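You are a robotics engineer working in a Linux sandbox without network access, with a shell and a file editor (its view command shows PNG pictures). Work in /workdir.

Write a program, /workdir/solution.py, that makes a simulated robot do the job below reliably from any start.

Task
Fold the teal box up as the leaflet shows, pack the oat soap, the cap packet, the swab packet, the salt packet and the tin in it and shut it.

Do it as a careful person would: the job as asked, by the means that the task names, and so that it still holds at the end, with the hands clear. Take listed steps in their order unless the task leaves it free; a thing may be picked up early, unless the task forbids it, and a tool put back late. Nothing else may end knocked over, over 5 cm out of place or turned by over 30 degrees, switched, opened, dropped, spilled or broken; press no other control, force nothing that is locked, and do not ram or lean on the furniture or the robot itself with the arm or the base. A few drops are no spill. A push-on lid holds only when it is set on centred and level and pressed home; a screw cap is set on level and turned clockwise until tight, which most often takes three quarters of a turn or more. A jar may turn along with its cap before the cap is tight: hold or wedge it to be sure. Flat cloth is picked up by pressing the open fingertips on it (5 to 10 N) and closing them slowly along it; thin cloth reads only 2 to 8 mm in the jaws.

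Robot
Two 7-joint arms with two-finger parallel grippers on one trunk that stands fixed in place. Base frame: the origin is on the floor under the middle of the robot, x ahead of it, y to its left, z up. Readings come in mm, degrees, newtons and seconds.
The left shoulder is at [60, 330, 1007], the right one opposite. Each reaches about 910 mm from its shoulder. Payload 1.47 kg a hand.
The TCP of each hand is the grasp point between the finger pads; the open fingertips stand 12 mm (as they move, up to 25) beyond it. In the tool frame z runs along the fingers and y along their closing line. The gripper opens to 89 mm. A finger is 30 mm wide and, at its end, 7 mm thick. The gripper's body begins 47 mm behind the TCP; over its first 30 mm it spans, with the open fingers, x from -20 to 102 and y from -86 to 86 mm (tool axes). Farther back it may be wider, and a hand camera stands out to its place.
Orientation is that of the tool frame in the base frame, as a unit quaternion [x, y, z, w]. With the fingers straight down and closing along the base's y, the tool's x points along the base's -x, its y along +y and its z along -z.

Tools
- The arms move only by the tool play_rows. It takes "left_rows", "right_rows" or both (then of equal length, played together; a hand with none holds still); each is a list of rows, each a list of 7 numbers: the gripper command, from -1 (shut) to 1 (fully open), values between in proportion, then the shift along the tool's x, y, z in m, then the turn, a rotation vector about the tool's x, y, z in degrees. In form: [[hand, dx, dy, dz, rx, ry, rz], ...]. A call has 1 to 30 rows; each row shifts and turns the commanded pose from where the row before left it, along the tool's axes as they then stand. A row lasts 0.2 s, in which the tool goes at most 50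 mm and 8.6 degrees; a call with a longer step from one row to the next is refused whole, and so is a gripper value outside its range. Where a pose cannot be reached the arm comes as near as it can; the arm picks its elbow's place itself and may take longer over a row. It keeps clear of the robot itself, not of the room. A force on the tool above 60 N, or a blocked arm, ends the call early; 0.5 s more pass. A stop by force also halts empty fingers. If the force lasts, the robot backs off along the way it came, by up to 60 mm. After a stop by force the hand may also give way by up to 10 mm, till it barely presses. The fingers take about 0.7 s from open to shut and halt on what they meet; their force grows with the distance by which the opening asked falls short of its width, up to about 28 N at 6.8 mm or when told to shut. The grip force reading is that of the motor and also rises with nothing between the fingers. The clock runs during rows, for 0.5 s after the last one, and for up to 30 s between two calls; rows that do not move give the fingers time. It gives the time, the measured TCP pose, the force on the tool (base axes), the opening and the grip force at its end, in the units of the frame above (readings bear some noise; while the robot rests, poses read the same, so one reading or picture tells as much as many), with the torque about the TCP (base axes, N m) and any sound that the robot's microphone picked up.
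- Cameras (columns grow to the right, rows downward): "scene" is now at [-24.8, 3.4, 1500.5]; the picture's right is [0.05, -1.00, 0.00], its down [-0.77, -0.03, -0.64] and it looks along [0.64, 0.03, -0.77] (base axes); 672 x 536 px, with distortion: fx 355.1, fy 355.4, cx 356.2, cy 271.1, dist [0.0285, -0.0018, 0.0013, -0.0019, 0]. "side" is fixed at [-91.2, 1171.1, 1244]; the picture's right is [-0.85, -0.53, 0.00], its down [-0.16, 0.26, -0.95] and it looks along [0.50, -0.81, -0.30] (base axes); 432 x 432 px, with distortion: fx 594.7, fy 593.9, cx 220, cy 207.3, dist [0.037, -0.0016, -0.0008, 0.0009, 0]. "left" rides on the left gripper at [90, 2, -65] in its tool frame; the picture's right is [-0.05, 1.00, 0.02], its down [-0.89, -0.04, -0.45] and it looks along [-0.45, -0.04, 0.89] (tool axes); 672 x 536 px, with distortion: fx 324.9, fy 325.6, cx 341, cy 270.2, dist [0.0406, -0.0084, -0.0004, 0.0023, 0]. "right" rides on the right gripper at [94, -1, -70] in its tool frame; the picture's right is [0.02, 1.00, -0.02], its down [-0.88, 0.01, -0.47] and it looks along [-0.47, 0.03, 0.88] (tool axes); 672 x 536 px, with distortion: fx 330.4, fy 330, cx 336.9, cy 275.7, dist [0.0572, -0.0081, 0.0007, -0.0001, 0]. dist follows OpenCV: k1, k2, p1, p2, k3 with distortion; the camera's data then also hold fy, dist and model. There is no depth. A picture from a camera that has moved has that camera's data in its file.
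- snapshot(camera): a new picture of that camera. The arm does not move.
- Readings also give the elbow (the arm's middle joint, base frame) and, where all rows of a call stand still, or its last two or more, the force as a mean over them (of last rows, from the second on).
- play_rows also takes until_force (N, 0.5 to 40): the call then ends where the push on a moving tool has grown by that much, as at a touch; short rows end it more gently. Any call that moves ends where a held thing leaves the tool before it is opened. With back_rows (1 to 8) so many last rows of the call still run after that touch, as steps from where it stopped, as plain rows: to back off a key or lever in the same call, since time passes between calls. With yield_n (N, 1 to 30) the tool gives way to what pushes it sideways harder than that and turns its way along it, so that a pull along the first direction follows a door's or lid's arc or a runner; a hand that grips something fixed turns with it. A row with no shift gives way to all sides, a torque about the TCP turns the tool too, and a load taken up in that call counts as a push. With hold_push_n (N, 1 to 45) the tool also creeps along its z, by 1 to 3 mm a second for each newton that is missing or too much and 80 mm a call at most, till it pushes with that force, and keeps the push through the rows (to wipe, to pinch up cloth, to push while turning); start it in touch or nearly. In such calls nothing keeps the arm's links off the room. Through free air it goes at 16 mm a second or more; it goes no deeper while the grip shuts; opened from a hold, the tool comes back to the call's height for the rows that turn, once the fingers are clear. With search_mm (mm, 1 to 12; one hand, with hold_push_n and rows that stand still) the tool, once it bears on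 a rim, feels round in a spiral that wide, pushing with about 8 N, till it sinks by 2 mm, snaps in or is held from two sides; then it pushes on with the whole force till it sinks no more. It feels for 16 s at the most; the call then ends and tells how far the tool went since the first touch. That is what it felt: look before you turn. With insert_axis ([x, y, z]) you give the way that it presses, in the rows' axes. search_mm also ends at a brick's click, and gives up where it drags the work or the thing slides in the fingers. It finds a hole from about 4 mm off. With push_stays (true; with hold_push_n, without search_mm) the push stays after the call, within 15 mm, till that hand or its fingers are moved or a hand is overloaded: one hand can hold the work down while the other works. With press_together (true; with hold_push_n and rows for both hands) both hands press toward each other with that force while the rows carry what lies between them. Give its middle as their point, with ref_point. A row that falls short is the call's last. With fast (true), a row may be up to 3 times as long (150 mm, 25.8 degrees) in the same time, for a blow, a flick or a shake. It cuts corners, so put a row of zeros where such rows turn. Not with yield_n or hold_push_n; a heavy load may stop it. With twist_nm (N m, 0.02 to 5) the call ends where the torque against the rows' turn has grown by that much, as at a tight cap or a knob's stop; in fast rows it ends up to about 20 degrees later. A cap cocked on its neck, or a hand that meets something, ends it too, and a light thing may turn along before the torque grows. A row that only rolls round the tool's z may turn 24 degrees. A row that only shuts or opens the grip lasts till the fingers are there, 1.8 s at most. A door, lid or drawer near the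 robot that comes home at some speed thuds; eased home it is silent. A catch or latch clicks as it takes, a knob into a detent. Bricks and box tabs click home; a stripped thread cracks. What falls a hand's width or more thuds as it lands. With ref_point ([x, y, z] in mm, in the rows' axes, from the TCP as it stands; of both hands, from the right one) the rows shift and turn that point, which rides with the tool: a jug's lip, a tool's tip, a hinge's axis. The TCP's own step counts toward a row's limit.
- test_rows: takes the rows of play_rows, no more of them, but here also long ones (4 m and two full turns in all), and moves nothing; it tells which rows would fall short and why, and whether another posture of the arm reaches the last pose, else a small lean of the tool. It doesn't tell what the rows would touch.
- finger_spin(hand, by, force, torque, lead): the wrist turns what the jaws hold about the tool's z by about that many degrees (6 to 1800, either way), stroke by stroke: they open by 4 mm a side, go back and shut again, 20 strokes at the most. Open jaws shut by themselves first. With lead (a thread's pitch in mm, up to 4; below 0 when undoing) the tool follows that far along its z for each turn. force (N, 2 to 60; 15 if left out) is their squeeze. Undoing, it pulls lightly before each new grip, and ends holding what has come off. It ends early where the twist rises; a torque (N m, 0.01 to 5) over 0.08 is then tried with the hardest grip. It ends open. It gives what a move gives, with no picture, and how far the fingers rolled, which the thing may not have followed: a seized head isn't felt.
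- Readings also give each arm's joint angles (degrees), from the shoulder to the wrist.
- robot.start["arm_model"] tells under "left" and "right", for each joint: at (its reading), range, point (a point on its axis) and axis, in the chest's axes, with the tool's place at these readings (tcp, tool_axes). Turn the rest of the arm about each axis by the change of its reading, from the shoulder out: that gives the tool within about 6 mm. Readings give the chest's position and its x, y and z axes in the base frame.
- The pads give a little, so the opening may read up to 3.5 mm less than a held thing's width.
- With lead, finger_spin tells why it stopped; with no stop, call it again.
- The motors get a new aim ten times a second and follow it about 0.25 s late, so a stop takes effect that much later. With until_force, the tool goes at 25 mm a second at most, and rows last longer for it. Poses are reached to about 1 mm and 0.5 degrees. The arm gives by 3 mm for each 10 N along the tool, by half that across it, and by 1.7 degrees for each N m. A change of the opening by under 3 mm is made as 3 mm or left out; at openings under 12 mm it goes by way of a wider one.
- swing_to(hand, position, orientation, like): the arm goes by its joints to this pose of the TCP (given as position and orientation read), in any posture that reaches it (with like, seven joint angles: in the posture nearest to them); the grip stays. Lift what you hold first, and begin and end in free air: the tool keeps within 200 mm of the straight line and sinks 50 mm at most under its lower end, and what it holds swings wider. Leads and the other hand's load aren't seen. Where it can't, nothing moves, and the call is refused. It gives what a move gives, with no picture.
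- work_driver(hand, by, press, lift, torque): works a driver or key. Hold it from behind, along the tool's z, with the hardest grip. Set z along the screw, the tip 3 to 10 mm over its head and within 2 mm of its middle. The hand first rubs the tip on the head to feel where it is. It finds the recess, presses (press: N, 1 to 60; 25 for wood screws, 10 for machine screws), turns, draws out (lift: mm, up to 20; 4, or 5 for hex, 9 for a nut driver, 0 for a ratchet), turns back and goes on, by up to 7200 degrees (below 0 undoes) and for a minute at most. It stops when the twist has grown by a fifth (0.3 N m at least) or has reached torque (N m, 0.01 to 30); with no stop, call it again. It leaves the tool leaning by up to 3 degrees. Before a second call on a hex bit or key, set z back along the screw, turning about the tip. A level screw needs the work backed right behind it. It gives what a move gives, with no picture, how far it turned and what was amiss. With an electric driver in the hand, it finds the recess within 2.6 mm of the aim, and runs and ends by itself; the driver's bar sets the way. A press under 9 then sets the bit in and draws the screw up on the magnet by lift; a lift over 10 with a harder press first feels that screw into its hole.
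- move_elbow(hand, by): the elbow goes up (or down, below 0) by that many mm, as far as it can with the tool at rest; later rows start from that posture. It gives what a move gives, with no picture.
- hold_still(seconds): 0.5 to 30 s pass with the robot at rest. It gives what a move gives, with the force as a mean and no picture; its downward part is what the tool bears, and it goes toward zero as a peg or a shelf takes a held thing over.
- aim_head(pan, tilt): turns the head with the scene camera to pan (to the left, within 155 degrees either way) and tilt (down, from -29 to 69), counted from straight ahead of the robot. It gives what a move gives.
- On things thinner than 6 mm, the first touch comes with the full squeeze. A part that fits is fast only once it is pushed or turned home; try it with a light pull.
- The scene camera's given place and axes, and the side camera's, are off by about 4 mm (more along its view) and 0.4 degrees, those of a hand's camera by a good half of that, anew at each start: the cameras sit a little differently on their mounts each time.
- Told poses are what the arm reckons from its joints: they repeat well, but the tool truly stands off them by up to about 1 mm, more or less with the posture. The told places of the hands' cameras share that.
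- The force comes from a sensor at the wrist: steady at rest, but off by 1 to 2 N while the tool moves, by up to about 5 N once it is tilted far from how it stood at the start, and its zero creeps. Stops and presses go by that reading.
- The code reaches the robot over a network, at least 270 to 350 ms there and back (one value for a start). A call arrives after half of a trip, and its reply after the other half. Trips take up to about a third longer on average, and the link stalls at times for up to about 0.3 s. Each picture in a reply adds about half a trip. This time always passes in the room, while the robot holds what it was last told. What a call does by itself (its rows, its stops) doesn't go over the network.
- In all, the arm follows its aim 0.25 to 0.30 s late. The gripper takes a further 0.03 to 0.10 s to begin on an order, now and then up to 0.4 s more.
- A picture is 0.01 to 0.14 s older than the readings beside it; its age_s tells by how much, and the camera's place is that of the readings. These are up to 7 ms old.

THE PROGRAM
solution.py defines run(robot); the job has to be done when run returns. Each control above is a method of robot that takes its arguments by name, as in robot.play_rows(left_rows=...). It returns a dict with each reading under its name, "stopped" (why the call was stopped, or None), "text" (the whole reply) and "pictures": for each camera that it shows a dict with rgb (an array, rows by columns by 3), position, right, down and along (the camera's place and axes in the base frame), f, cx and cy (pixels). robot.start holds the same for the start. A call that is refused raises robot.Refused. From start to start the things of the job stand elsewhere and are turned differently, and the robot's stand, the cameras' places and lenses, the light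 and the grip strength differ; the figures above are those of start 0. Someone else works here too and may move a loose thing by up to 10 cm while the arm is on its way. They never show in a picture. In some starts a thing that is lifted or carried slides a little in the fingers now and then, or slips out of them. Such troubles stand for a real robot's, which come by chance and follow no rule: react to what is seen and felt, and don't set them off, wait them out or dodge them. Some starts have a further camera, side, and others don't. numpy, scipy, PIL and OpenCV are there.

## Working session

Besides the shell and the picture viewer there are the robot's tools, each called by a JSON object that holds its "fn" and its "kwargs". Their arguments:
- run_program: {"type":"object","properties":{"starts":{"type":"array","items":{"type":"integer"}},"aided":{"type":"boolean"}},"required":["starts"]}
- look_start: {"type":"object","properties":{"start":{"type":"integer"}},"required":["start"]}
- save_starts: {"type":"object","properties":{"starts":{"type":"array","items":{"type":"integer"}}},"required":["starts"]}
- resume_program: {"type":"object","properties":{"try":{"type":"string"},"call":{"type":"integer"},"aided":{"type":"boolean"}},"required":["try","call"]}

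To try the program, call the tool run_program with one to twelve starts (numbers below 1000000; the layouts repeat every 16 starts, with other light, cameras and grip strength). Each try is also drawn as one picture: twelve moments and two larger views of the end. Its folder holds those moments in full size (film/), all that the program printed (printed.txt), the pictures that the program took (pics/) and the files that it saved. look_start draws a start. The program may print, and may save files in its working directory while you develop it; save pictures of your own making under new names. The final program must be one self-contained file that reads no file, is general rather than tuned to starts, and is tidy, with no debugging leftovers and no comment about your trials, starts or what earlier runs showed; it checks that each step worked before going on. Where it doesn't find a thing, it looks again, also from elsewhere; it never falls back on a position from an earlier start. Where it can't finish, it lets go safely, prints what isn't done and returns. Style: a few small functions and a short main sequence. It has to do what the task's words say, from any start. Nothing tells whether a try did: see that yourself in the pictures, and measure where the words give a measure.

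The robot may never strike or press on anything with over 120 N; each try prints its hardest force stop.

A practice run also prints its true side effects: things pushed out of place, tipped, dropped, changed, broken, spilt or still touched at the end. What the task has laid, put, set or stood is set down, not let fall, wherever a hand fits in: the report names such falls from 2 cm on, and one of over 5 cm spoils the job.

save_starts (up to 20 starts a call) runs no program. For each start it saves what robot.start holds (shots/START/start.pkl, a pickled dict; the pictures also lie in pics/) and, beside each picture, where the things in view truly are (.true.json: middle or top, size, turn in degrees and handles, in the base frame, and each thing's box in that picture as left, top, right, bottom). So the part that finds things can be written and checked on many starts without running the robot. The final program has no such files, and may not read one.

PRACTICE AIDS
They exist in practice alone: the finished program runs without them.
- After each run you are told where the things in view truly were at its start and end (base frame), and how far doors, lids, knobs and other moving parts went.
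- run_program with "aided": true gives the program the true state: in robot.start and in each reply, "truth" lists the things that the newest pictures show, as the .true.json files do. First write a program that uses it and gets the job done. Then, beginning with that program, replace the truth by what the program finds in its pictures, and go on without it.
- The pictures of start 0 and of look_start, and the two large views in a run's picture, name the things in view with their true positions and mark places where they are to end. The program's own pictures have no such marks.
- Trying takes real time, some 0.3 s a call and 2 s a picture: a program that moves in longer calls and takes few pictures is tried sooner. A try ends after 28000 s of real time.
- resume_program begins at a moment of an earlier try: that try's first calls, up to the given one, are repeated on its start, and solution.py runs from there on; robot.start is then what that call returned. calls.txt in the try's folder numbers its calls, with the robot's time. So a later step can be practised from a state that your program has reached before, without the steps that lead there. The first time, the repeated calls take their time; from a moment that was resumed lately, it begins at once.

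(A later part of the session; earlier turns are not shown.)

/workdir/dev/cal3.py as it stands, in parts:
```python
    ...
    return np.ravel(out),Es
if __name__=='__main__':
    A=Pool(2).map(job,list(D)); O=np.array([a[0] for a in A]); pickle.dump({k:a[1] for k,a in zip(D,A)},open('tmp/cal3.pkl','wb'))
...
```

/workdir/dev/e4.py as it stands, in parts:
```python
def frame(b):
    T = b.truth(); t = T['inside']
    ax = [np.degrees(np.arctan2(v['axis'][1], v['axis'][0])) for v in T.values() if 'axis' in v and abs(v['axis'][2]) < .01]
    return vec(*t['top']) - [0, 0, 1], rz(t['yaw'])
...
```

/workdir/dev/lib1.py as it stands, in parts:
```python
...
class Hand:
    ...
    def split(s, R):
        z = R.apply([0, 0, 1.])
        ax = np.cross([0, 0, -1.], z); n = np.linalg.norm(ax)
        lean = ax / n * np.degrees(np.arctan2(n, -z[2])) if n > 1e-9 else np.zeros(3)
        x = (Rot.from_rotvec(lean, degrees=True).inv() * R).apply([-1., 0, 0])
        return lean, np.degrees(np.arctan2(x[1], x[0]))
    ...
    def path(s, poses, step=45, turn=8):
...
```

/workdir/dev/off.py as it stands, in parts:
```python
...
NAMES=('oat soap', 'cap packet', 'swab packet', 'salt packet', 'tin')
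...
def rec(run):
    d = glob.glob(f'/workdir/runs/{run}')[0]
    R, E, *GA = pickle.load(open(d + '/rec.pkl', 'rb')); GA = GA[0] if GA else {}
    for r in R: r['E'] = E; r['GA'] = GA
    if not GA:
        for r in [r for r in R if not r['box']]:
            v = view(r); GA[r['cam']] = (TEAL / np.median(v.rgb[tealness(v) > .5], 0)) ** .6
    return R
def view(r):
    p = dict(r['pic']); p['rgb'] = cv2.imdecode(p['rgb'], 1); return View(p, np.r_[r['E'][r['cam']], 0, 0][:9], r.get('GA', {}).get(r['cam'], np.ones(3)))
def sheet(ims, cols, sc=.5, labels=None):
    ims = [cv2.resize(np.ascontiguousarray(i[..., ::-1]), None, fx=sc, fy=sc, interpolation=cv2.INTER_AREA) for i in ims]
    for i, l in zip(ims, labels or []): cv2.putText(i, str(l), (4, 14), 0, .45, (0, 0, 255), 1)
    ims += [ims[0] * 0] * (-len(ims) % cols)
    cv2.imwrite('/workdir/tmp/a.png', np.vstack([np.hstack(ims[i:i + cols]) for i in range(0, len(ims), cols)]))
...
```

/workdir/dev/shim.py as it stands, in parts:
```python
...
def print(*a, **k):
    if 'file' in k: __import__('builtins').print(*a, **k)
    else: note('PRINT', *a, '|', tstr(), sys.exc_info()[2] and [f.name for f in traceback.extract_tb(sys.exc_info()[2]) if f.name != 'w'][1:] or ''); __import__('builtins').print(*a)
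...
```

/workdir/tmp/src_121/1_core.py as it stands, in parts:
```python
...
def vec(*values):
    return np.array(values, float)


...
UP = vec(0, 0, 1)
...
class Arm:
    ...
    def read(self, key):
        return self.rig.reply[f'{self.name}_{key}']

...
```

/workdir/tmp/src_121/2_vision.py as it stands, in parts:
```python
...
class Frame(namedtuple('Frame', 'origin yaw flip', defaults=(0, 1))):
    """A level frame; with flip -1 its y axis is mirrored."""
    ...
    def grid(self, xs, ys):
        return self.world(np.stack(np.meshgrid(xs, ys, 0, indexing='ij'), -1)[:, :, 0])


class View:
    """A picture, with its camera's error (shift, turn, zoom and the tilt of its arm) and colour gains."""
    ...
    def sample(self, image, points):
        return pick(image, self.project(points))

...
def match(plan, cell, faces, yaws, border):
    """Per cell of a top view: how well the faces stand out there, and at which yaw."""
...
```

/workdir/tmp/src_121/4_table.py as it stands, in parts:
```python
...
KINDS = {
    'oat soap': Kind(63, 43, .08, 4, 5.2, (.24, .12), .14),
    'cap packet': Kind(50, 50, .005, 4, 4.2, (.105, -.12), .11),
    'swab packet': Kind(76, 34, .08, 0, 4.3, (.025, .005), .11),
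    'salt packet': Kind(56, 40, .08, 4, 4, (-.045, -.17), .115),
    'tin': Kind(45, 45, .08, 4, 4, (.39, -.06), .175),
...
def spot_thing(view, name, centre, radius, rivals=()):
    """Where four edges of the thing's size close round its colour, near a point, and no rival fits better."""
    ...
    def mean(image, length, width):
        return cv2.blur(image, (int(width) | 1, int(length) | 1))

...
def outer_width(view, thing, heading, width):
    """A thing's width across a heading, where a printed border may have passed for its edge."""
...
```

```bash
cd /workdir && cat dev/shim.py; cat dev/off.py
```

```text
# ===== dev shim
import pickle, traceback, sys, os
np.set_printoptions(suppress=True, precision=1, linewidth=250, legacy='1.25')
LOG = open('log.txt', 'w'); DET = open('detail.txt', 'w'); T = {}; REC = []; G = {}
def note(*a):
    for f in (LOG, DET): print(f"[{G['spy'].n} t{G['spy'].t:.0f}]", *a, file=f, flush=True)
def tname(name):
    far, near = ('right', 'left') if abs(T['teal box']['yaw']) < 90 else ('left', 'right')
    return 'teal box ' + name.replace('far', far).replace('near', near).replace('wing', 'lid wing').replace('flap', 'lid flap')
def tangles(): return {n: T[tname(n)]['now'] for n in PANELS if T and tname(n) in T}
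AB = {'far side': 'fS', 'near side': 'nS', 'far front ear': 'fFE', 'near front ear': 'nFE', 'far back ear': 'fBE', 'near back ear': 'nBE', 'front wall': 'FW', 'wall top': 'WT', 'inner wall': 'IW', 'back wall': 'BW', 'lid': 'LID', 'far wing': 'fW', 'near wing': 'nW', 'flap': 'FL'}
def tstr(fresh=False): return ' '.join(f"{AB[n]}={a:.0f}" + ('' if T[tname(n)]['n'] >= G['spy'].n - 3 else '?') for n, a in tangles().items() if abs(a) > 1.5 and T[tname(n)]['n'] >= G['spy'].n - 3 * (not fresh))
def terr(fr):
    if not T: return fr.origin, round(fr.yaw, 1)
    t = T['teal box']; return fr.local(vec(*t['centre']) + vec(*1.2 * ray(t['yaw'] + 90), 0)), round(nearest(t['yaw'] - fr.yaw, 0, 180), 1), t['tilt']
class Spy:
    def __init__(s, r): s.r, s.n, s.t, s.start, s.Refused = r, 0, 0, r.start, r.Refused; s.take(r.start)
    def take(s, rep):
        s.t = rep.get('t', s.t)
        for t in rep.get('truth', []): T[t['name']] = dict(t, n=s.n)
    def __getattr__(s, k):
        def call(**kw):
            rep = getattr(s.r, k)(**kw); s.n += 1; s.take(rep)
            who = [f.name for f in traceback.extract_stack()[:-1] if f.name not in ('follow', 'run', '<module>', 'call', '<listcomp>', '<lambda>', 'w', '_run_code', '_run_module_as_main')][-2:]
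            if k == 'snapshot':
                p = dict(rep['pictures'][kw['camera']]); p['rgb'] = cv2.imencode('.png', p['rgb'])[1]
                REC.append(dict(n=s.n, who=who, cam=kw['camera'], pic=p, truth=dict(T), box=G.get('box') and (tuple(G['box'].frame), dict(G['box'].angles)), site=G.get('box') and [dict(x) if isinstance(x, dict) else tuple(x) for x in G['box'].site], reply={a: b for a, b in G['rig'].reply.items() if a not in ('pictures', 'truth', 'text')}))
                return rep
            extra = [l for l in rep['text'].split('\n') if not l.startswith(('t:', 'left_', 'right_', 'chest', 'head pan')) and 'joints allow' not in l and 'changed by as much' not in l and 'stops so far' not in l]
            if extra and k == 'play_rows' and not ('until_force' in kw and rep['stopped']): note('  !!', who, ' '.join(extra)[:260])
            b = G.get('box'); o = ''
            for h in ('left', 'right'):
                if h + '_rows' in kw or kw.get('hand') == h:
                    p = rep[h + '_position'] + Rot.from_quat(rep[h + '_orientation']).apply(TIP); F = vec(*rep[h + '_force'])
                    if b: p, F = b.frame.local(p), F @ b.frame.axes
                    o += f" {h[0].upper()} {p} F{F} g{rep[h + '_finger_gap']:.0f} q{[round(q) for q in rep[h + '_joint angles']]}"
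            if o: print(s.n, f't{s.t:.0f}', '/'.join(who), ' '.join(o.split()), tstr(True), terr(b.frame) if b and T else '', file=DET, flush=True)
            return rep
        return call
def print(*a, **k):
    if 'file' in k: __import__('builtins').print(*a, **k)
    else: note('PRINT', *a, '|', tstr(), sys.exc_info()[2] and [f.name for f in traceback.extract_tb(sys.exc_info()[2]) if f.name != 'w'][1:] or ''); __import__('builtins').print(*a)
def after(owner, name, f):
    g = owner[name] if isinstance(owner, dict) else getattr(owner, name)
    def w(*a, **k):
        r = g(*a, **k); f(r, *a); return r
    w.__name__ = name
    owner.__setitem__(name, w) if isinstance(owner, dict) else setattr(owner, name, w)
GL = globals()
after(GL, 'align', lambda r, v, i, f, *a: G.update(al=(r[1], f.local(r[0].origin)[:2], round(r[0].yaw - f.yaw, 1), 'err', *terr(r[0]))))
after(GL, 'overflow', lambda r, *a: note('locate', round(r, 2), *G['al']))
after(Box, 'measure', lambda r, b, name, v: note('measure', name, r, '|', tstr()))
after(GL, 'find_thing', lambda r, b, name: note('found', name, round(r[1].score, 2), r[1].frame.origin - T[name]['centre'] if T else '', b.frame.local(r[1].frame.origin), round(r[1].frame.yaw - b.frame.yaw)))
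after(GL, 'pick_up', lambda r, arm, t, p, w: note('grip', t.name, 'est', round(w, 1), 'asked', round(arm.gap, 1), 'gap', arm.read('finger_gap'), 'N', arm.read('grasp_force'), T and ('s', round(min(T[t.name]['size'][:2], key=lambda s: abs(s - w)) - arm.gap, 1))))
after(GL, 'choose_grasp', lambda r, *a: G.update(gr=r))
after(GL, 'free_slot', lambda r, *a: G.update(sl=r))
_mt = move_thing
def move_thing(b, arm, t, ar, g, slot=None):
    if g.awry or g.room < 12: note('grasp awry', round(g.width), g.awry, 'room', round(g.room, 1), g.pose.at, round(g.pose.gap))
    if slot: note('slot', *slot)
    _mt(b, arm, t, ar, g, slot)
after(GL, 'survey', lambda b, rig: (G.update(box=b), note('survey', b.frame, terr(b.frame), b.site.table)))
after(Rig, '__init__', lambda r, rig, robot: G.update(rig=rig))
_persist, _run = persist, run
def persist(robot, step, recover):
    if hasattr(step, 'func'): note('=====', step.func.__name__, *step.args[1:])
    return _persist(robot, step, recover)
def finish():
    G['rig'].look('scene'); note('END', tstr()); pickle.dump((REC, G['rig'].camera_errors, G['rig'].colour_gains), open('rec.pkl', 'wb'))
def run(robot):
    G['spy'] = robot = Spy(robot)
    try: _run(robot)
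    except Exception: note(traceback.format_exc()[-700:], tstr())
    finish()
import glob, pickle, time, json, sys
for f in sorted(glob.glob('/workdir/src/*.py')): exec(compile(open(f).read(), f, 'exec'))
np.set_printoptions(suppress=True, precision=1, linewidth=200)
NAMES=('oat soap', 'cap packet', 'swab packet', 'salt packet', 'tin')
def survey(n):
    D = pickle.load(open(f'/workdir/data/s{n}.pkl', 'rb'))
    M = {c: np.zeros(9) for c in ('left', 'right', 'scene')}
    for d in D: d['view'] = View(d['pic'], M[d['cam']], np.ones(3))
    return D, M, D[0]['truth']
def true_frame(T):
    ax=[]; 
    for k,t in T.items():
        if 'axis' in t: ax.append(nearest(bearing(t['axis']),T['teal box']['yaw'],90))
    P={'lid':(0,223.5),'lid flap':(0,329.9),'back wall':(0,113),'front wall':(0,-115.3),'wall top':(0,-144.7),'inner wall':(0,-173.3),'left side':(-110,-1.1),'right side':(110,-1.1)}
    A=np.array([P[k] for k in P if 'teal box '+k in T]); B=np.array([T['teal box '+k]['centre'][:2] for k in P if 'teal box '+k in T])
    a=(A-A.mean(0))@[1,1j]; b=(B-B.mean(0))@[1,1j]; yaw=np.degrees(np.angle((b*a.conj()).sum()))
    o=B.mean(0)-spin(UP,yaw).apply([*A.mean(0),0])[:2]
    z=(T['teal box']['centre'][2]+sum(T['teal box']['foot_top_z']))/3
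    return Frame(vec(*o,z),nearest(yaw,0,180),1 if abs(yaw)<90 else -1)

def calibrated(n):
    D,M,T=survey(n); C=pickle.load(open('/workdir/data/cal.pkl','rb'))
    for k in M: M[k][:]=C[n][1][k]
    return D,T,Frame(*C[n][0])

def rec(run):
    d = glob.glob(f'/workdir/runs/{run}')[0]
    R, E, *GA = pickle.load(open(d + '/rec.pkl', 'rb')); GA = GA[0] if GA else {}
    for r in R: r['E'] = E; r['GA'] = GA
    if not GA:
        for r in [r for r in R if not r['box']]:
            v = view(r); GA[r['cam']] = (TEAL / np.median(v.rgb[tealness(v) > .5], 0)) ** .6
    return R
def view(r):
    p = dict(r['pic']); p['rgb'] = cv2.imdecode(p['rgb'], 1); return View(p, np.r_[r['E'][r['cam']], 0, 0][:9], r.get('GA', {}).get(r['cam'], np.ones(3)))
def sheet(ims, cols, sc=.5, labels=None):
    ims = [cv2.resize(np.ascontiguousarray(i[..., ::-1]), None, fx=sc, fy=sc, interpolation=cv2.INTER_AREA) for i in ims]
    for i, l in zip(ims, labels or []): cv2.putText(i, str(l), (4, 14), 0, .45, (0, 0, 255), 1)
    ims += [ims[0] * 0] * (-len(ims) % cols)
    cv2.imwrite('/workdir/tmp/a.png', np.vstack([np.hstack(ims[i:i + cols]) for i in range(0, len(ims), cols)]))
def draw(r, frame=None, angles=None):
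    v = view(r); im = np.ascontiguousarray(v.picture['rgb']).copy()
    fr = frame or Frame(*r['box'][0])
    for f in box_faces(angles or r['box'][1]): cv2.polylines(im, [np.int32(np.clip(v.project(fr.world(f)), -3000, 3000))], True, (255, 0, 0), 1)
    return im
def show(run, ns, cols=3, sc=.6):
    R = [r for r in rec(run) if r['n'] in ns]
    sheet([draw(r) for r in R], cols, sc, [f"{r['n']} {r['cam']}" for r in R])
def tang(r, name):
    T = r['truth']; far, near = ('right', 'left') if abs(T['teal box']['yaw']) < 90 else ('left', 'right')
    t = T.get('teal box ' + name.replace('far', far).replace('near', near).replace('wing', 'lid wing').replace('flap', 'lid flap'))
    return t['now'] if t else np.nan
class FakeRig: arms = (0, 1)
def fake_box(r):
    b = Box(FakeRig, None, Frame(*r['box'][0])); b.angles.update(r['box'][1])
    if r.get('site'): s = r['site']; b.site = Site(Frame(*s[0]), s[1], Frame(*s[2]), Frame(*s[3]), s[4])
    return b
def terr(r, fr):
    t = r['truth']['teal box']; return np.r_[fr.local(vec(*t['centre']) + vec(*1.2 * ray(t['yaw'] + 90), 0))[:2], nearest(t['yaw'] - fr.yaw, 0, 180)]
```

```bash
cd /workdir && sed -n '44,60p;549,566p' runs/122_start5025/calls.txt | tr '\n' ';'; cat > solution.py <<'E'
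def run(robot):
    def show(r): print(r['t'], r['left_finger_gap'], r['left_grasp_force'], [l for l in r['text'].split('\n') if not l.startswith(('t:', 'left_', 'right_', 'chest', 'head pan'))][:3])
    show(robot.start)
    print([t for t in robot.snapshot(camera='left')['truth'] if 'salt' in t['name']])
    for s in .5, 1, 2, 4, 8: show(robot.hold_still(seconds=s))
E
```

```text
44 99.7 s snapshot;45 104.7 s play_rows;46 105.0 s snapshot;47 108.8 s play_rows;48 111.1 s play_rows;49 112.6 s play_rows;50 115.1 s play_rows;51 116.2 s play_rows;52 118.7 s play_rows;53 120.7 s play_rows;54 122.8 s play_rows;55 125.1 s play_rows;56 127.4 s swing_to;57 128.8 s hold_still;58 130.4 s play_rows;59 130.7 s snapshot;60 134.2 s swing_to;549 1163.8 s snapshot;550 1168.8 s play_rows;551 1169.1 s snapshot;552 1172.8 s play_rows;553 1175.1 s play_rows;554 1176.6 s play_rows;555 1183.9 s play_rows;556 1188.3 s play_rows;557 1189.4 s play_rows;558 1191.7 s play_rows;559 1193.8 s play_rows;560 1196.0 s play_rows;561 1198.7 s play_rows;562 1201.7 s swing_to;563 1203.1 s hold_still;564 1206.5 s swing_to;565 1207.8 s hold_still;566 1208.9 s play_rows;
```

{"fn": "resume_program", "kwargs": {"try": "122_start5025", "call": 48, "aided": true}}

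```text
start 5025: the program ran to its end; ended at 132 s after 6 calls; force stops 0; side effects: guest salt is still touched; picture: runs/123_start5025/film.png
truly, at the start (base frame, mm): teal box middle [609.0, -215.0, 746.0], turned -15.0 degrees; oat soap middle [825.0, 206.0, 755.0], turned 73.0 degrees; teal box inside top [609.0, -214.0, 747.0], turned -15.0 degrees; cap packet middle [539.0, -588.0, 754.0], turned -31.0 degrees; swab packet middle [454.0, -450.0, 754.0], turned 98.0 degrees; salt packet middle [597.0, 237.0, 755.0], turned -133.0 degrees; tin middle [754.0, -457.0, 755.0], turned -32.0 degrees; teal box left lid wing middle [569.0, 32.0, 746.0], turned to 0.0 degrees (shut 90.0, open 0.0); teal box left back ear middle [531.0, -77.0, 746.0], turned to 0.0 degrees (shut 90.0, open 0.0); teal box lid middle [666.0, 2.0, 746.0], turned to 0.0 degrees (shut 90.0, open 0.0); teal box lid flap middle [694.0, 105.0, 746.0], turned to 0.0 degrees (shut 90.0, open 0.0); teal box back wall middle [638.0, -104.0, 746.0], turned to -0.0 degrees (shut 90.0, open 0.0); teal box left side middle [502.0, -187.0, 746.0], turned to -0.0 degrees (shut 90.0, open 0.0); teal box right lid wing middle [766.0, -20.0, 746.0], turned to 0.0 degrees (shut 90.0, open 0.0); teal box right back ear middle [745.0, -133.0, 746.0], turned to 0.0 degrees (shut 90.0, open 0.0)
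truly, at the end (base frame, mm): teal box middle [609.0, -215.0, 746.0], turned -15.0 degrees; oat soap middle [825.0, 206.0, 755.0], turned 73.0 degrees; teal box inside top [610.0, -214.0, 747.0], turned -15.0 degrees; cap packet middle [539.0, -588.0, 754.0], turned -31.0 degrees; swab packet middle [454.0, -450.0, 754.0], turned 98.0 degrees; salt packet middle [598.0, 238.0, 755.0], turned -135.0 degrees; tin middle [754.0, -457.0, 755.0], turned -32.0 degrees; teal box lid flap middle [694.0, 105.0, 746.0], turned to 0.0 degrees (shut 90.0, open 0.0); teal box left lid wing middle [569.0, 32.0, 747.0], turned to 0.0 degrees (shut 90.0, open 0.0); teal box lid middle [667.0, 3.0, 747.0], turned to -0.0 degrees (shut 90.0, open 0.0); teal box right lid wing middle [766.0, -20.0, 747.0], turned to 0.0 degrees (shut 90.0, open 0.0); teal box left back ear middle [532.0, -77.0, 747.0], turned to 0.0 degrees (shut 90.0, open 0.0); teal box back wall middle [638.0, -104.0, 747.0], turned to 0.0 degrees (shut 90.0, open 0.0); teal box right back ear middle [745.0, -133.0, 747.0], turned to 0.0 degrees (shut 90.0, open 0.0); teal box left side middle [502.0, -186.0, 747.0], turned to 0.0 degrees (shut 90.0, open 0.0); teal box inner wall middle [565.0, -382.0, 747.0], turned to -0.0 degrees (shut 90.0, open 0.0)
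truly, parts that move: teal box left lid wing turns from 90 (shut) to 0 (open) degrees: 0 at the start, 0 to 0 on the way, 0 at the end; teal box left back ear turns from 90 (shut) to 0 (open) degrees: 0 at the start, 0 to 0 on the way, 0 at the end; teal box lid turns from 90 (shut) to 0 (open) degrees: 0 at the start, 0 to 0 on the way, -0 at the end; teal box lid flap turns from 90 (shut) to 0 (open) degrees: 0 at the start, 0 to 0 on the way, 0 at the end; teal box back wall turns from 90 (shut) to 0 (open) degrees: -0 at the start, -0 to -0 on the way, 0 at the end; teal box left side turns from 90 (shut) to 0 (open) degrees: -0 at the start, -0 to -0 on the way, 0 at the end; teal box right lid wing turns from 90 (shut) to 0 (open) degrees: 0 at the start, 0 to 0 on the way, 0 at the end; teal box right back ear turns from 90 (shut) to 0 (open) degrees: 0 at the start, 0 to 0 on the way, 0 at the end
111.1 54.7 8.7 ["left joints allow a turn about the tool's z of: [180.0, -250.0]"]
[{'name': 'salt packet', 'centre': [599.0, 238.0, 755.0], 'size': [59.0, 42.0, 19.0], 'yaw': -135.0, 'tilt': 0, 'foot_top_z': [746.0, 765.0]}]
112.9 54.7 8.9 []
114.8 54.7 7.9 []
117.8 54.7 8.6 []
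122.7 54.7 8.5 []
131.6 54.7 8.7 []
```

```bash
cd /workdir && cp solution.py tmp/probe.py && cp tmp/solution_121.py solution.py && md5sum solution.py
```

```text
1243277e4fe6253e43a8a0f6b0aa6ec6  solution.py
```

```bash
cd /workdir && cat > tmp/w.py <<'E'
exec(open('/workdir/dev/off.py').read())
def pv(p):
    j=json.load(open(p+'.json')); j['rgb']=cv2.imread(p+'.png')[...,::-1].copy()
    j.setdefault('f',j.get('fx'))
    return View(j,np.zeros(9),np.ones(3))
d='runs/122_start5025/pics/'; ims=[]
for a,b,c in ('058_left','061_left',(597,237,745.5)),('595_left','597_left',(602,349,745.5)):
    t=spot_thing(pv(d+a),'salt packet',vec(*c),100); v=pv(d+b); t2=spot_thing(v,'salt packet',t.frame.origin,70)
    print(t,'\n',t2, outer_width(v,t2,t2.frame.yaw+90,t.length))
    top=Frame(t2.frame.origin+19*UP,t2.frame.yaw+90); re_=t.length/2+np.arange(-4,6,.5)
    print(re_)
    for s in 1,-1:
        pr=v.sample(v.rgb,top.grid(range(-12,13),s*re_)).mean(0); print((100*np.linalg.norm(np.gradient(np.log(pr+20),axis=0),axis=1)).round())
    for vv,tt in (pv(d+a),t),(v,t2):
        ims.append(np.uint8(vv.sample(vv.picture['rgb'],Frame(tt.frame.origin+19*UP,tt.frame.yaw+90).grid(np.arange(-50,50,.25),np.arange(-50,50,.25)))))
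sheet(ims,4,1)
E
python3 tmp/w.py; grep -H "grip salt" runs/*/log.txt | awk '{for(i=1;i<=NF;i++){if($i=="asked")a=$(i+1); if($i=="gap")g=$(i+1); if($i=="N")n=$(i+1)}; if(a!="" && g-a<2.6) print}' | cut -c6-140 | tail -40
```

```text
Thing(score=np.float32(0.93414766), name='salt packet', frame=Frame(origin=array([602.6, 237.3, 745.5]), yaw=48, flip=1), length=np.float64(56.11200000000001), width=np.float64(40.08000000000001)) 
 Thing(score=np.float32(0.94603235), name='salt packet', frame=Frame(origin=array([600.7, 233.7, 745.5]), yaw=48, flip=1), length=np.float64(56.11200000000001), width=np.float64(40.08000000000001)) 58.36200000000001
[24.1 24.6 25.1 25.6 26.1 26.6 27.1 27.6 28.1 28.6 29.1 29.6 30.1 30.6 31.1 31.6 32.1 32.6 33.1 33.6]
[ 1.  1.  3. 13. 20.  3. 19. 20. 10.  7. 10.  7.  3.  2.  2.  3.  3.  2.  2.  2.]
[ 1.  1.  1.  9. 15.  1. 18. 17.  9.  6.  7.  6.  3.  1.  1.  1.  1.  1.  1.  1.]
Thing(score=np.float32(0.94420964), name='salt packet', frame=Frame(origin=array([610.5, 351.8, 745.5]), yaw=45, flip=1), length=np.float64(54.208000000000006), width=np.float64(38.720000000000006)) 
 Thing(score=np.float32(0.9684877), name='salt packet', frame=Frame(origin=array([608.4, 348.3, 745.5]), yaw=45, flip=1), length=np.float64(54.208000000000006), width=np.float64(38.720000000000006)) 54.208000000000006
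[23.1 23.6 24.1 24.6 25.1 25.6 26.1 26.6 27.1 27.6 28.1 28.6 29.1 29.6 30.1 30.6 31.1 31.6 32.1 32.6]
[ 1.  1.  1.  6. 21. 14. 18. 26. 15.  7. 13.  9.  3.  1.  3.  3.  2.  2.  2.  2.]
[ 2.  9. 20.  5. 18. 17.  8.  7.  8.  5.  3.  1.  1.  1.  1.  1.  1.  1.  1.  1.]
086_start304/log.txt:[661 t1365] grip salt packet est 54.2 asked 54.2 gap 55.6 N 2.3 ('s', 1.8)
086_start308/log.txt:[633 t1350] grip salt packet est 50.4 asked 49.9 gap 51.9 N 5.4 ('s', 3.1)
086_start310/log.txt:[602 t1228] grip salt packet est 56.1 asked 56.1 gap 58.5 N 7.2 ('s', 2.9)
086_start312/log.txt:[580 t1223] grip salt packet est 58.0 asked 56.3 gap 58.5 N 6.9 ('s', 3.7)
089_start310/log.txt:[586 t1202] grip salt packet est 56.1 asked 56.1 gap 58.5 N 7.4 ('s', 2.9)
089_start400/log.txt:[731 t1506] grip salt packet est 56.1 asked 52.6 gap 54.7 N 6.0 ('s', 3.4)
089_start402/log.txt:[99 t210] grip salt packet est 52.3 asked 48.8 gap 51.2 N 8.8 ('s', 5.2)
089_start402/log.txt:[604 t1256] grip salt packet est 50.4 asked 49.2 gap 51.2 N 5.8 ('s', 4.9)
089_start405/log.txt:[163 t350] grip salt packet est 52.3 asked 51.1 gap 53.3 N 5.4 ('s', 2.9)
089_start405/log.txt:[660 t1397] grip salt packet est 52.3 asked 51.1 gap 53.3 N 5.7 ('s', 2.9)
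093_start421/log.txt:[110 t256] grip salt packet est 52.3 asked 50.8 gap 53.1 N 7.5 ('s', 3.2)
119_start447/log.txt:[51 t122] grip salt packet est 54.2 asked 54.5 gap 56.3 N 7.1 ('s', 2.5)
119_start448/log.txt:[649 t1320] grip salt packet est 54.2 asked 53.2 gap 55.7 N 6.0 ('s', 2.8)
```

View /workdir/tmp/a.png

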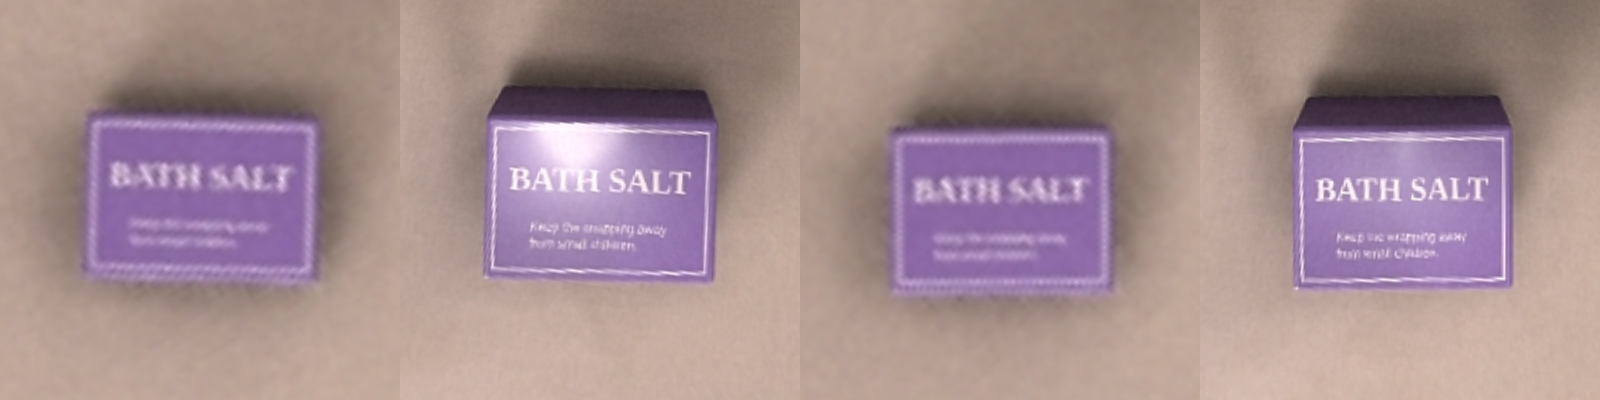

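```bash
cd /workdir && cat > solution.py <<'E'
def run(robot):
    def show(tag, r): print(tag, r['t'], r['left_finger_gap'], r['left_grasp_force'], [l for l in r['text'].split('\n') if not l.startswith(('t:', 'left_', 'right_', 'chest', 'head pan')) and 'joints allow' not in l][:3])
    def grip(g): show(g, robot.play_rows(left_rows=[[g/44.4-1,0,0,0,0,0,0]]*5)); show('  hold', robot.hold_still(seconds=8))
    show('start', robot.start)
    for g in 52.1, 70, 52.1, 70, 52.1, 70, 51.2, 70, 50.2: grip(g)
E
```

```text
(no output)
```

{"fn": "resume_program", "kwargs": {"try": "122_start5025", "call": 552, "aided": true}}

```text
start 5025: the program ran to its end; ended at 1272 s after 18 calls; force stops 0; side effects: guest salt broken; guest salt is still touched; picture: runs/124_start5025/film.png
truly, at the start (base frame, mm): teal box middle [609.0, -215.0, 746.0], turned -15.0 degrees; oat soap middle [825.0, 206.0, 755.0], turned 73.0 degrees; teal box inside top [609.0, -214.0, 747.0], turned -15.0 degrees; cap packet middle [539.0, -588.0, 754.0], turned -31.0 degrees; swab packet middle [454.0, -450.0, 754.0], turned 98.0 degrees; salt packet middle [597.0, 237.0, 755.0], turned -133.0 degrees; tin middle [754.0, -457.0, 755.0], turned -32.0 degrees; teal box left lid wing middle [569.0, 32.0, 746.0], turned to 0.0 degrees (shut 90.0, open 0.0); teal box left back ear middle [531.0, -77.0, 746.0], turned to 0.0 degrees (shut 90.0, open 0.0); teal box lid middle [666.0, 2.0, 746.0], turned to 0.0 degrees (shut 90.0, open 0.0); teal box lid flap middle [694.0, 105.0, 746.0], turned to 0.0 degrees (shut 90.0, open 0.0); teal box back wall middle [638.0, -104.0, 746.0], turned to -0.0 degrees (shut 90.0, open 0.0); teal box left side middle [502.0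, -187.0, 746.0], turned to -0.0 degrees (shut 90.0, open 0.0); teal box right lid wing middle [766.0, -20.0, 746.0], turned to 0.0 degrees (shut 90.0, open 0.0); teal box right back ear middle [745.0, -133.0, 746.0], turned to 0.0 degrees (shut 90.0, open 0.0)
truly, at the end (base frame, mm): teal box middle [520.0, -122.0, 746.0], turned -6.0 degrees; oat soap middle [469.0, -140.0, 757.0], turned 84.0 degrees; teal box inside top [520.0, -120.0, 747.0], turned -6.0 degrees; cap packet middle [492.0, -72.0, 756.0], turned -96.0 degrees; swab packet middle [558.0, -153.0, 756.0], turned 84.0 degrees; salt packet middle [603.0, 353.0, 755.0], turned -135.0 degrees; tin middle [754.0, -457.0, 755.0], turned -32.0 degrees; teal box lid flap middle [549.0, 158.0, 881.0], turned to 51.0 degrees (shut 90.0, open 0.0); teal box lid middle [541.0, 83.0, 817.0], turned to -1.0 degrees (shut 90.0, open 0.0); teal box right lid wing middle [618.0, 67.0, 837.0], turned to 95.0 degrees (shut 90.0, open 0.0); teal box left lid wing middle [463.0, 84.0, 837.0], turned to 94.4 degrees (shut 90.0, open 0.0); teal box back wall middle [531.0, -12.0, 761.0], turned to 31.2 degrees (shut 90.0, open 0.0); teal box right back ear middle [584.0, -43.0, 774.0], turned to 90.7 degrees (shut 90.0, open 0.0); teal box left back ear middle [474.0, -30.0, 774.0], turned to 87.8 degrees (shut 90.0, open 0.0)
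truly, parts that move: teal box left lid wing turns from 90 (shut) to 0 (open) degrees: 0 at the start, 0 to 161.1 on the way, 94.4 at the end; teal box left back ear turns from 90 (shut) to 0 (open) degrees: 0 at the start, -39.5 to 153.9 on the way, 87.8 at the end; teal box lid turns from 90 (shut) to 0 (open) degrees: 0 at the start, -1.4 to 9.2 on the way, -1 at the end; teal box lid flap turns from 90 (shut) to 0 (open) degrees: 0 at the start, 0 to 97.6 on the way, 51 at the end; teal box back wall turns from 90 (shut) to 0 (open) degrees: -0 at the start, -0 to 31.3 on the way, 31.2 at the end; teal box left side turns from 90 (shut) to 0 (open) degrees: -0 at the start, -0 to 152.7 on the way, 89.2 at the end; teal box right lid wing turns from 90 (shut) to 0 (open) degrees: 0 at the start, 0 to 162.3 on the way, 95 at the end; teal box right back ear turns from 90 (shut) to 0 (open) degrees: 0 at the start, -27.7 to 158.6 on the way, 90.7 at the end
start 1172.8 76.1 0.0 []
52.1 1174.9 54.7 6.1 []
  hold 1183.8 54.7 6.4 []
70 1185.8 70.3 0.0 []
  hold 1194.7 70.3 0.2 []
52.1 1196.8 54.5 7.1 []
  hold 1205.7 54.5 7.6 []
70 1207.8 70.1 0.0 []
  hold 1216.7 70.1 0.0 []
52.1 1218.8 54.7 6.2 []
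  hold 1227.7 54.7 6.1 []
70 1229.8 70.3 0.0 []
  hold 1238.6 70.3 0.2 []
51.2 1240.9 54.5 7.7 []
  hold 1249.8 54.5 7.7 []
70 1252.0 70.1 0.1 []
  hold 1260.9 70.1 0.0 []
50.2 1262.9 52.8 8.8 ['heard: crack']
  hold 1271.8 52.8 9.0 []
```

```bash
cd /workdir && cp solution.py tmp/probe.py && cp tmp/solution_121.py solution.py && md5sum solution.py; cat runs/124*/printed.txt
```

```text
1243277e4fe6253e43a8a0f6b0aa6ec6  solution.py
start 1172.8 76.1 0.0 []
52.1 1174.9 54.7 6.1 []
  hold 1183.8 54.7 6.4 []
70 1185.8 70.3 0.0 []
  hold 1194.7 70.3 0.2 []
52.1 1196.8 54.5 7.1 []
  hold 1205.7 54.5 7.6 []
70 1207.8 70.1 0.0 []
  hold 1216.7 70.1 0.0 []
52.1 1218.8 54.7 6.2 []
  hold 1227.7 54.7 6.1 []
70 1229.8 70.3 0.0 []
  hold 1238.6 70.3 0.2 []
51.2 1240.9 54.5 7.7 []
  hold 1249.8 54.5 7.7 []
70 1252.0 70.1 0.1 []
  hold 1260.9 70.1 0.0 []
50.2 1262.9 52.8 8.8 ['heard: crack']
  hold 1271.8 52.8 9.0 []
```

```bash
cd /workdir; cat > tmp/ds.py <<'E'
exec(open('/workdir/dev/off.py').read())
import os
from multiprocessing import Pool
def one(d):
    out=[]
    try: R=rec(d)
    except Exception as e: return out
    seen=set(); found={}
    for l in open(f'runs/{d}/log.txt'):
        m=re.match(r'\[(\d+) t\d+\] grip (.*) est ([\d.]+) asked ([\d.]+) gap ([\d.]+) N ([\d.]+)',l)
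        if not m: continue
        n,name=int(m[1]),m[2]; est,asked,gap,N=map(float,m.groups()[2:])
        if name in seen or name=='tin': continue
        seen.add(name)
        rs=[r for r in R if r['n']<n][-1:]
        if not rs or name not in rs[0]['truth'] or not rs[0].get('site'): continue
        r=rs[0]; t=r['truth'][name]; v=view(r); z=r['site'][0][0][2]
        th=spot_thing(v,name,vec(*t['centre'][:2],z),70)
        k=KINDS[name]; ends=abs(est-k.length)<=abs(est-k.width)
        heading=th.frame.yaw+90*ends
        top=Frame(th.frame.origin+19*UP,heading)
        crop=v.sample(v.rgb,top.grid(np.arange(-30,30.1,.5),np.arange(-50,50.1,.25)))
        out.append(dict(run=d,name=name,est=est,asked=asked,gap=gap,N=N,ends=ends,true=(max if ends else min)(t['size'][:2]),size=t['size'],again=th.length if ends else th.width,now=outer_width(v,th,heading,est),crop=crop.astype(np.float16),gains=v.gains))
    return out
ds=[os.path.basename(os.path.dirname(p)) for p in sorted(glob.glob('runs/*/rec.pkl')) if int(p[5:8])>=84]
with Pool(4) as P: D=sum(P.map(one,ds),[])
pickle.dump(D,open('tmp/grips.pkl','wb'))
for name in NAMES[:4]:
    e=np.array([d['now']-d['true'] for d in D if d['name']==name]); print(name,len(e),e.mean().round(2),e.std().round(2),np.sort(e).round(1))
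E
nproc; time python3 tmp/ds.py
```

```text
2
oat soap 69 0.05 1.19 [-2.9 -2.  -2.  -2.  -1.9 -1.9 -1.9 -1.9 -1.9 -1.9 -1.2 -1.2 -1.  -1.  -1.  -0.7 -0.7 -0.7 -0.7 -0.7 -0.7 -0.4 -0.2 -0.2 -0.2 -0.  -0.   0.1  0.1  0.1  0.1  0.1  0.1  0.1  0.1  0.1  0.3  0.3  0.3
  0.3  0.3  0.3  0.3  0.4  0.4  0.4  0.8  0.8  0.8  0.8  0.8  0.8  0.8  0.8  1.   1.   1.   1.1  1.1  1.1  1.4  2.   2.   2.   2.   2.   2.   2.   2. ]
cap packet 71 0.08 0.12 [-0.2 -0.2 -0.2 -0.2 -0.2 -0.2 -0.2  0.1  0.1  0.1  0.1  0.1  0.1  0.1  0.1  0.1  0.1  0.1  0.1  0.1  0.1  0.1  0.1  0.1  0.1  0.1  0.1  0.1  0.1  0.1  0.1  0.1  0.1  0.1  0.1  0.1  0.1  0.1  0.1
  0.1  0.1  0.1  0.1  0.1  0.1  0.1  0.1  0.1  0.1  0.1  0.1  0.1  0.1  0.1  0.1  0.1  0.1  0.1  0.1  0.1  0.1  0.1  0.1  0.1  0.2  0.2  0.2  0.2  0.2  0.2  0.2]
swab packet 69 0.23 0.52 [-2.  -1.1 -0.8 -0.8 -0.2 -0.2 -0.2 -0.2 -0.2 -0.2 -0.2 -0.2 -0.2 -0.2 -0.1 -0.1 -0.1 -0.1 -0.1 -0.1  0.1  0.1  0.1  0.1  0.1  0.1  0.1  0.1  0.1  0.2  0.2  0.2  0.2  0.2  0.2  0.4  0.4  0.4  0.4
  0.4  0.4  0.4  0.4  0.4  0.4  0.4  0.4  0.4  0.4  0.4  0.6  0.6  0.6  0.6  0.6  0.6  0.6  0.6  0.8  0.8  0.8  0.8  0.8  0.8  0.9  0.9  1.1  1.2  1.2]
salt packet 69 -0.55 1.03 [-3.8 -2.7 -2.1 -2.  -2.  -2.  -2.  -2.  -1.9 -1.8 -1.7 -1.7 -1.7 -1.7 -1.7 -1.1 -1.  -1.  -1.  -0.9 -0.9 -0.9 -0.9 -0.9 -0.9 -0.9 -0.9 -0.9 -0.8 -0.8 -0.8 -0.7 -0.7 -0.7 -0.6 -0.5 -0.4 -0.4 -0.3
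 -0.1 -0.1 -0.1 -0.   0.   0.   0.   0.   0.   0.1  0.1  0.1  0.2  0.2  0.3  0.3  0.3  0.4  0.5  0.5  0.5  0.5  0.7  0.8  0.9  0.9  1.   1.   1.5  1.7]
real	0m49.611s
user	1m32.999s
sys	0m3.047s
```

```bash
cd /workdir && cat > tmp/es.py <<'E'
exec(open('/workdir/dev/off.py').read())
D=pickle.load(open('tmp/grips.pkl','rb')); Y=np.arange(-50,50.1,.25)
def prof(d,side,reaches):
    p=d['crop'][36:85].astype(float).mean(0); return np.stack([np.interp(side*reaches,Y,p[:,c]) for c in range(3)],1)
def est(d,mix=0,thr=.35,lo=-4,hi=4,peak=False,base='est'):
    reaches=d[base]/2+np.arange(lo,hi,.25); o=0
    for s in 1,-1:
        g=np.gradient(np.log(prof(d,s,reaches)+20),axis=0); ch=np.linalg.norm(g-mix*g.mean(1,keepdims=True),axis=1)
        ok=ch>=thr*ch.max()
        if peak: ok&=ch==maximum_filter1d(ch,3)
        o+=reaches[ok].max()
    return o
def rep(tag,f):
    print(tag.ljust(28),end='')
    for name in 'oat soap','salt packet','cap packet':
        e=np.array([f(d)-d['true'] for d in D if d['name']==name]); print(f'| {np.median(e):5.2f} sd {e.std():.2f} {e.min():5.1f} {e.max():4.1f} ',end='')
    print()
if __name__=='__main__':
    rep('now',lambda d:d['now']); rep('est',lambda d:d['est']); rep('again',lambda d:d['again'])
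    for peak in 0,1:
      for mix in 0,.8,1:
        for thr in .2,.27,.35,.5:
            rep(f'peak {peak} mix {mix} thr {thr}',partial(est,mix=mix,thr=thr,peak=peak))
E
python3 tmp/es.py
```

```text
now                         |  0.10 sd 1.19  -2.9  2.0 | -0.65 sd 1.03  -3.8  1.7 |  0.10 sd 0.12  -0.2  0.2 
est                         |  0.10 sd 1.29  -2.9  2.0 | -1.80 sd 1.34  -5.8  0.3 |  0.10 sd 1.05  -5.0  0.1 
again                       | -2.30 sd 1.38  -5.3  0.1 | -1.79 sd 1.12  -5.8  0.2 | -3.30 sd 1.11  -5.0  0.1 
peak 0 mix 0 thr 0.2        |  0.60 sd 1.06  -1.5  4.8 |  1.00 sd 0.95  -1.0  4.2 |  0.60 sd 2.23  -1.1  5.9 
peak 0 mix 0 thr 0.27       |  0.05 sd 1.02  -2.7  3.5 |  0.50 sd 0.76  -1.0  2.2 |  0.10 sd 1.74  -1.3  5.9 
peak 0 mix 0 thr 0.35       | -0.25 sd 1.01  -3.3  2.0 |  0.05 sd 0.99  -3.3  1.8 | -0.15 sd 1.51  -3.0  5.4 
peak 0 mix 0 thr 0.5        | -1.65 sd 1.33  -5.7  0.3 | -1.40 sd 1.18  -4.5  1.2 | -0.65 sd 1.25  -3.9  4.4 
peak 0 mix 0.8 thr 0.2      |  1.75 sd 0.86  -0.2  4.4 |  2.00 sd 0.69   0.2  3.5 |  1.35 sd 2.04  -0.1  6.6 
peak 0 mix 0.8 thr 0.27     |  1.35 sd 0.82  -0.5  3.0 |  1.75 sd 0.67   0.0  3.0 |  0.85 sd 1.64  -0.4  6.4 
peak 0 mix 0.8 thr 0.35     |  1.10 sd 0.89  -2.3  2.3 |  1.40 sd 0.68  -0.2  3.0 |  0.60 sd 1.53  -1.1  6.1 
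peak 0 mix 0.8 thr 0.5      |  0.50 sd 1.13  -4.4  1.8 |  0.95 sd 0.67  -0.8  2.5 | -0.15 sd 1.48  -3.9  5.9 
peak 0 mix 1 thr 0.2        |  1.80 sd 0.88  -0.7  4.7 |  2.00 sd 0.70   0.2  3.5 |  1.60 sd 1.65   0.4  6.6 
peak 0 mix 1 thr 0.27       |  1.50 sd 0.81  -0.7  2.6 |  1.75 sd 0.69   0.0  3.0 |  1.35 sd 1.59   0.1  6.6 
peak 0 mix 1 thr 0.35       |  1.25 sd 0.84  -0.9  2.6 |  1.45 sd 0.68  -0.2  3.0 |  0.85 sd 1.43  -0.4  6.4 
peak 0 mix 1 thr 0.5        |  0.75 sd 0.98  -2.6  2.1 |  1.00 sd 0.68  -0.8  2.5 |  0.60 sd 1.48  -1.6  6.1 
peak 1 mix 0 thr 0.2        | -1.15 sd 1.01  -3.0  2.1 | -1.05 sd 1.16  -3.5  3.0 | -1.15 sd 2.47  -2.6  5.4 
peak 1 mix 0 thr 0.27       | -1.20 sd 1.00  -4.0  2.0 | -1.20 sd 0.89  -3.5  0.7 | -1.40 sd 1.90  -2.6  5.4 
peak 1 mix 0 thr 0.35       | -1.25 sd 0.98  -4.0  1.3 | -1.45 sd 1.02  -4.2  0.7 | -1.40 sd 1.67  -4.5  5.4 
peak 1 mix 0 thr 0.5        | -2.40 sd 1.25  -6.5 -0.7 | -2.65 sd 1.11  -5.0 -0.5 | -1.65 sd 1.23  -4.6  3.9 
peak 1 mix 0.8 thr 0.2      | -0.40 sd 0.72  -2.2  1.9 | -0.55 sd 0.61  -2.0  0.7 | -1.40 sd 2.43  -2.9  5.1 
peak 1 mix 0.8 thr 0.27     | -0.40 sd 0.77  -2.7  1.9 | -0.55 sd 0.59  -2.0  0.5 | -1.40 sd 1.88  -2.9  5.1 
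peak 1 mix 0.8 thr 0.35     | -0.45 sd 0.91  -3.6  1.0 | -0.55 sd 0.59  -2.0  0.5 | -1.40 sd 1.73  -2.9  5.1 
peak 1 mix 0.8 thr 0.5      | -0.50 sd 1.06  -5.1  0.8 | -0.55 sd 0.59  -2.0  0.5 | -1.40 sd 1.53  -4.5  5.1 
peak 1 mix 1 thr 0.2        | -0.15 sd 0.89  -2.7  3.4 | -0.55 sd 0.62  -2.0  0.5 | -0.90 sd 1.85  -3.1  5.1 
peak 1 mix 1 thr 0.27       | -0.20 sd 0.78  -2.7  1.0 | -0.55 sd 0.62  -2.0  0.5 | -0.90 sd 1.74  -3.1  5.1 
peak 1 mix 1 thr 0.35       | -0.20 sd 0.86  -2.8  1.0 | -0.55 sd 0.62  -2.0  0.5 | -1.15 sd 1.53  -3.1  5.1 
peak 1 mix 1 thr 0.5        | -0.40 sd 0.96  -3.6  1.0 | -0.55 sd 0.62  -2.0  0.5 | -1.15 sd 1.55  -3.1  5.1 
```

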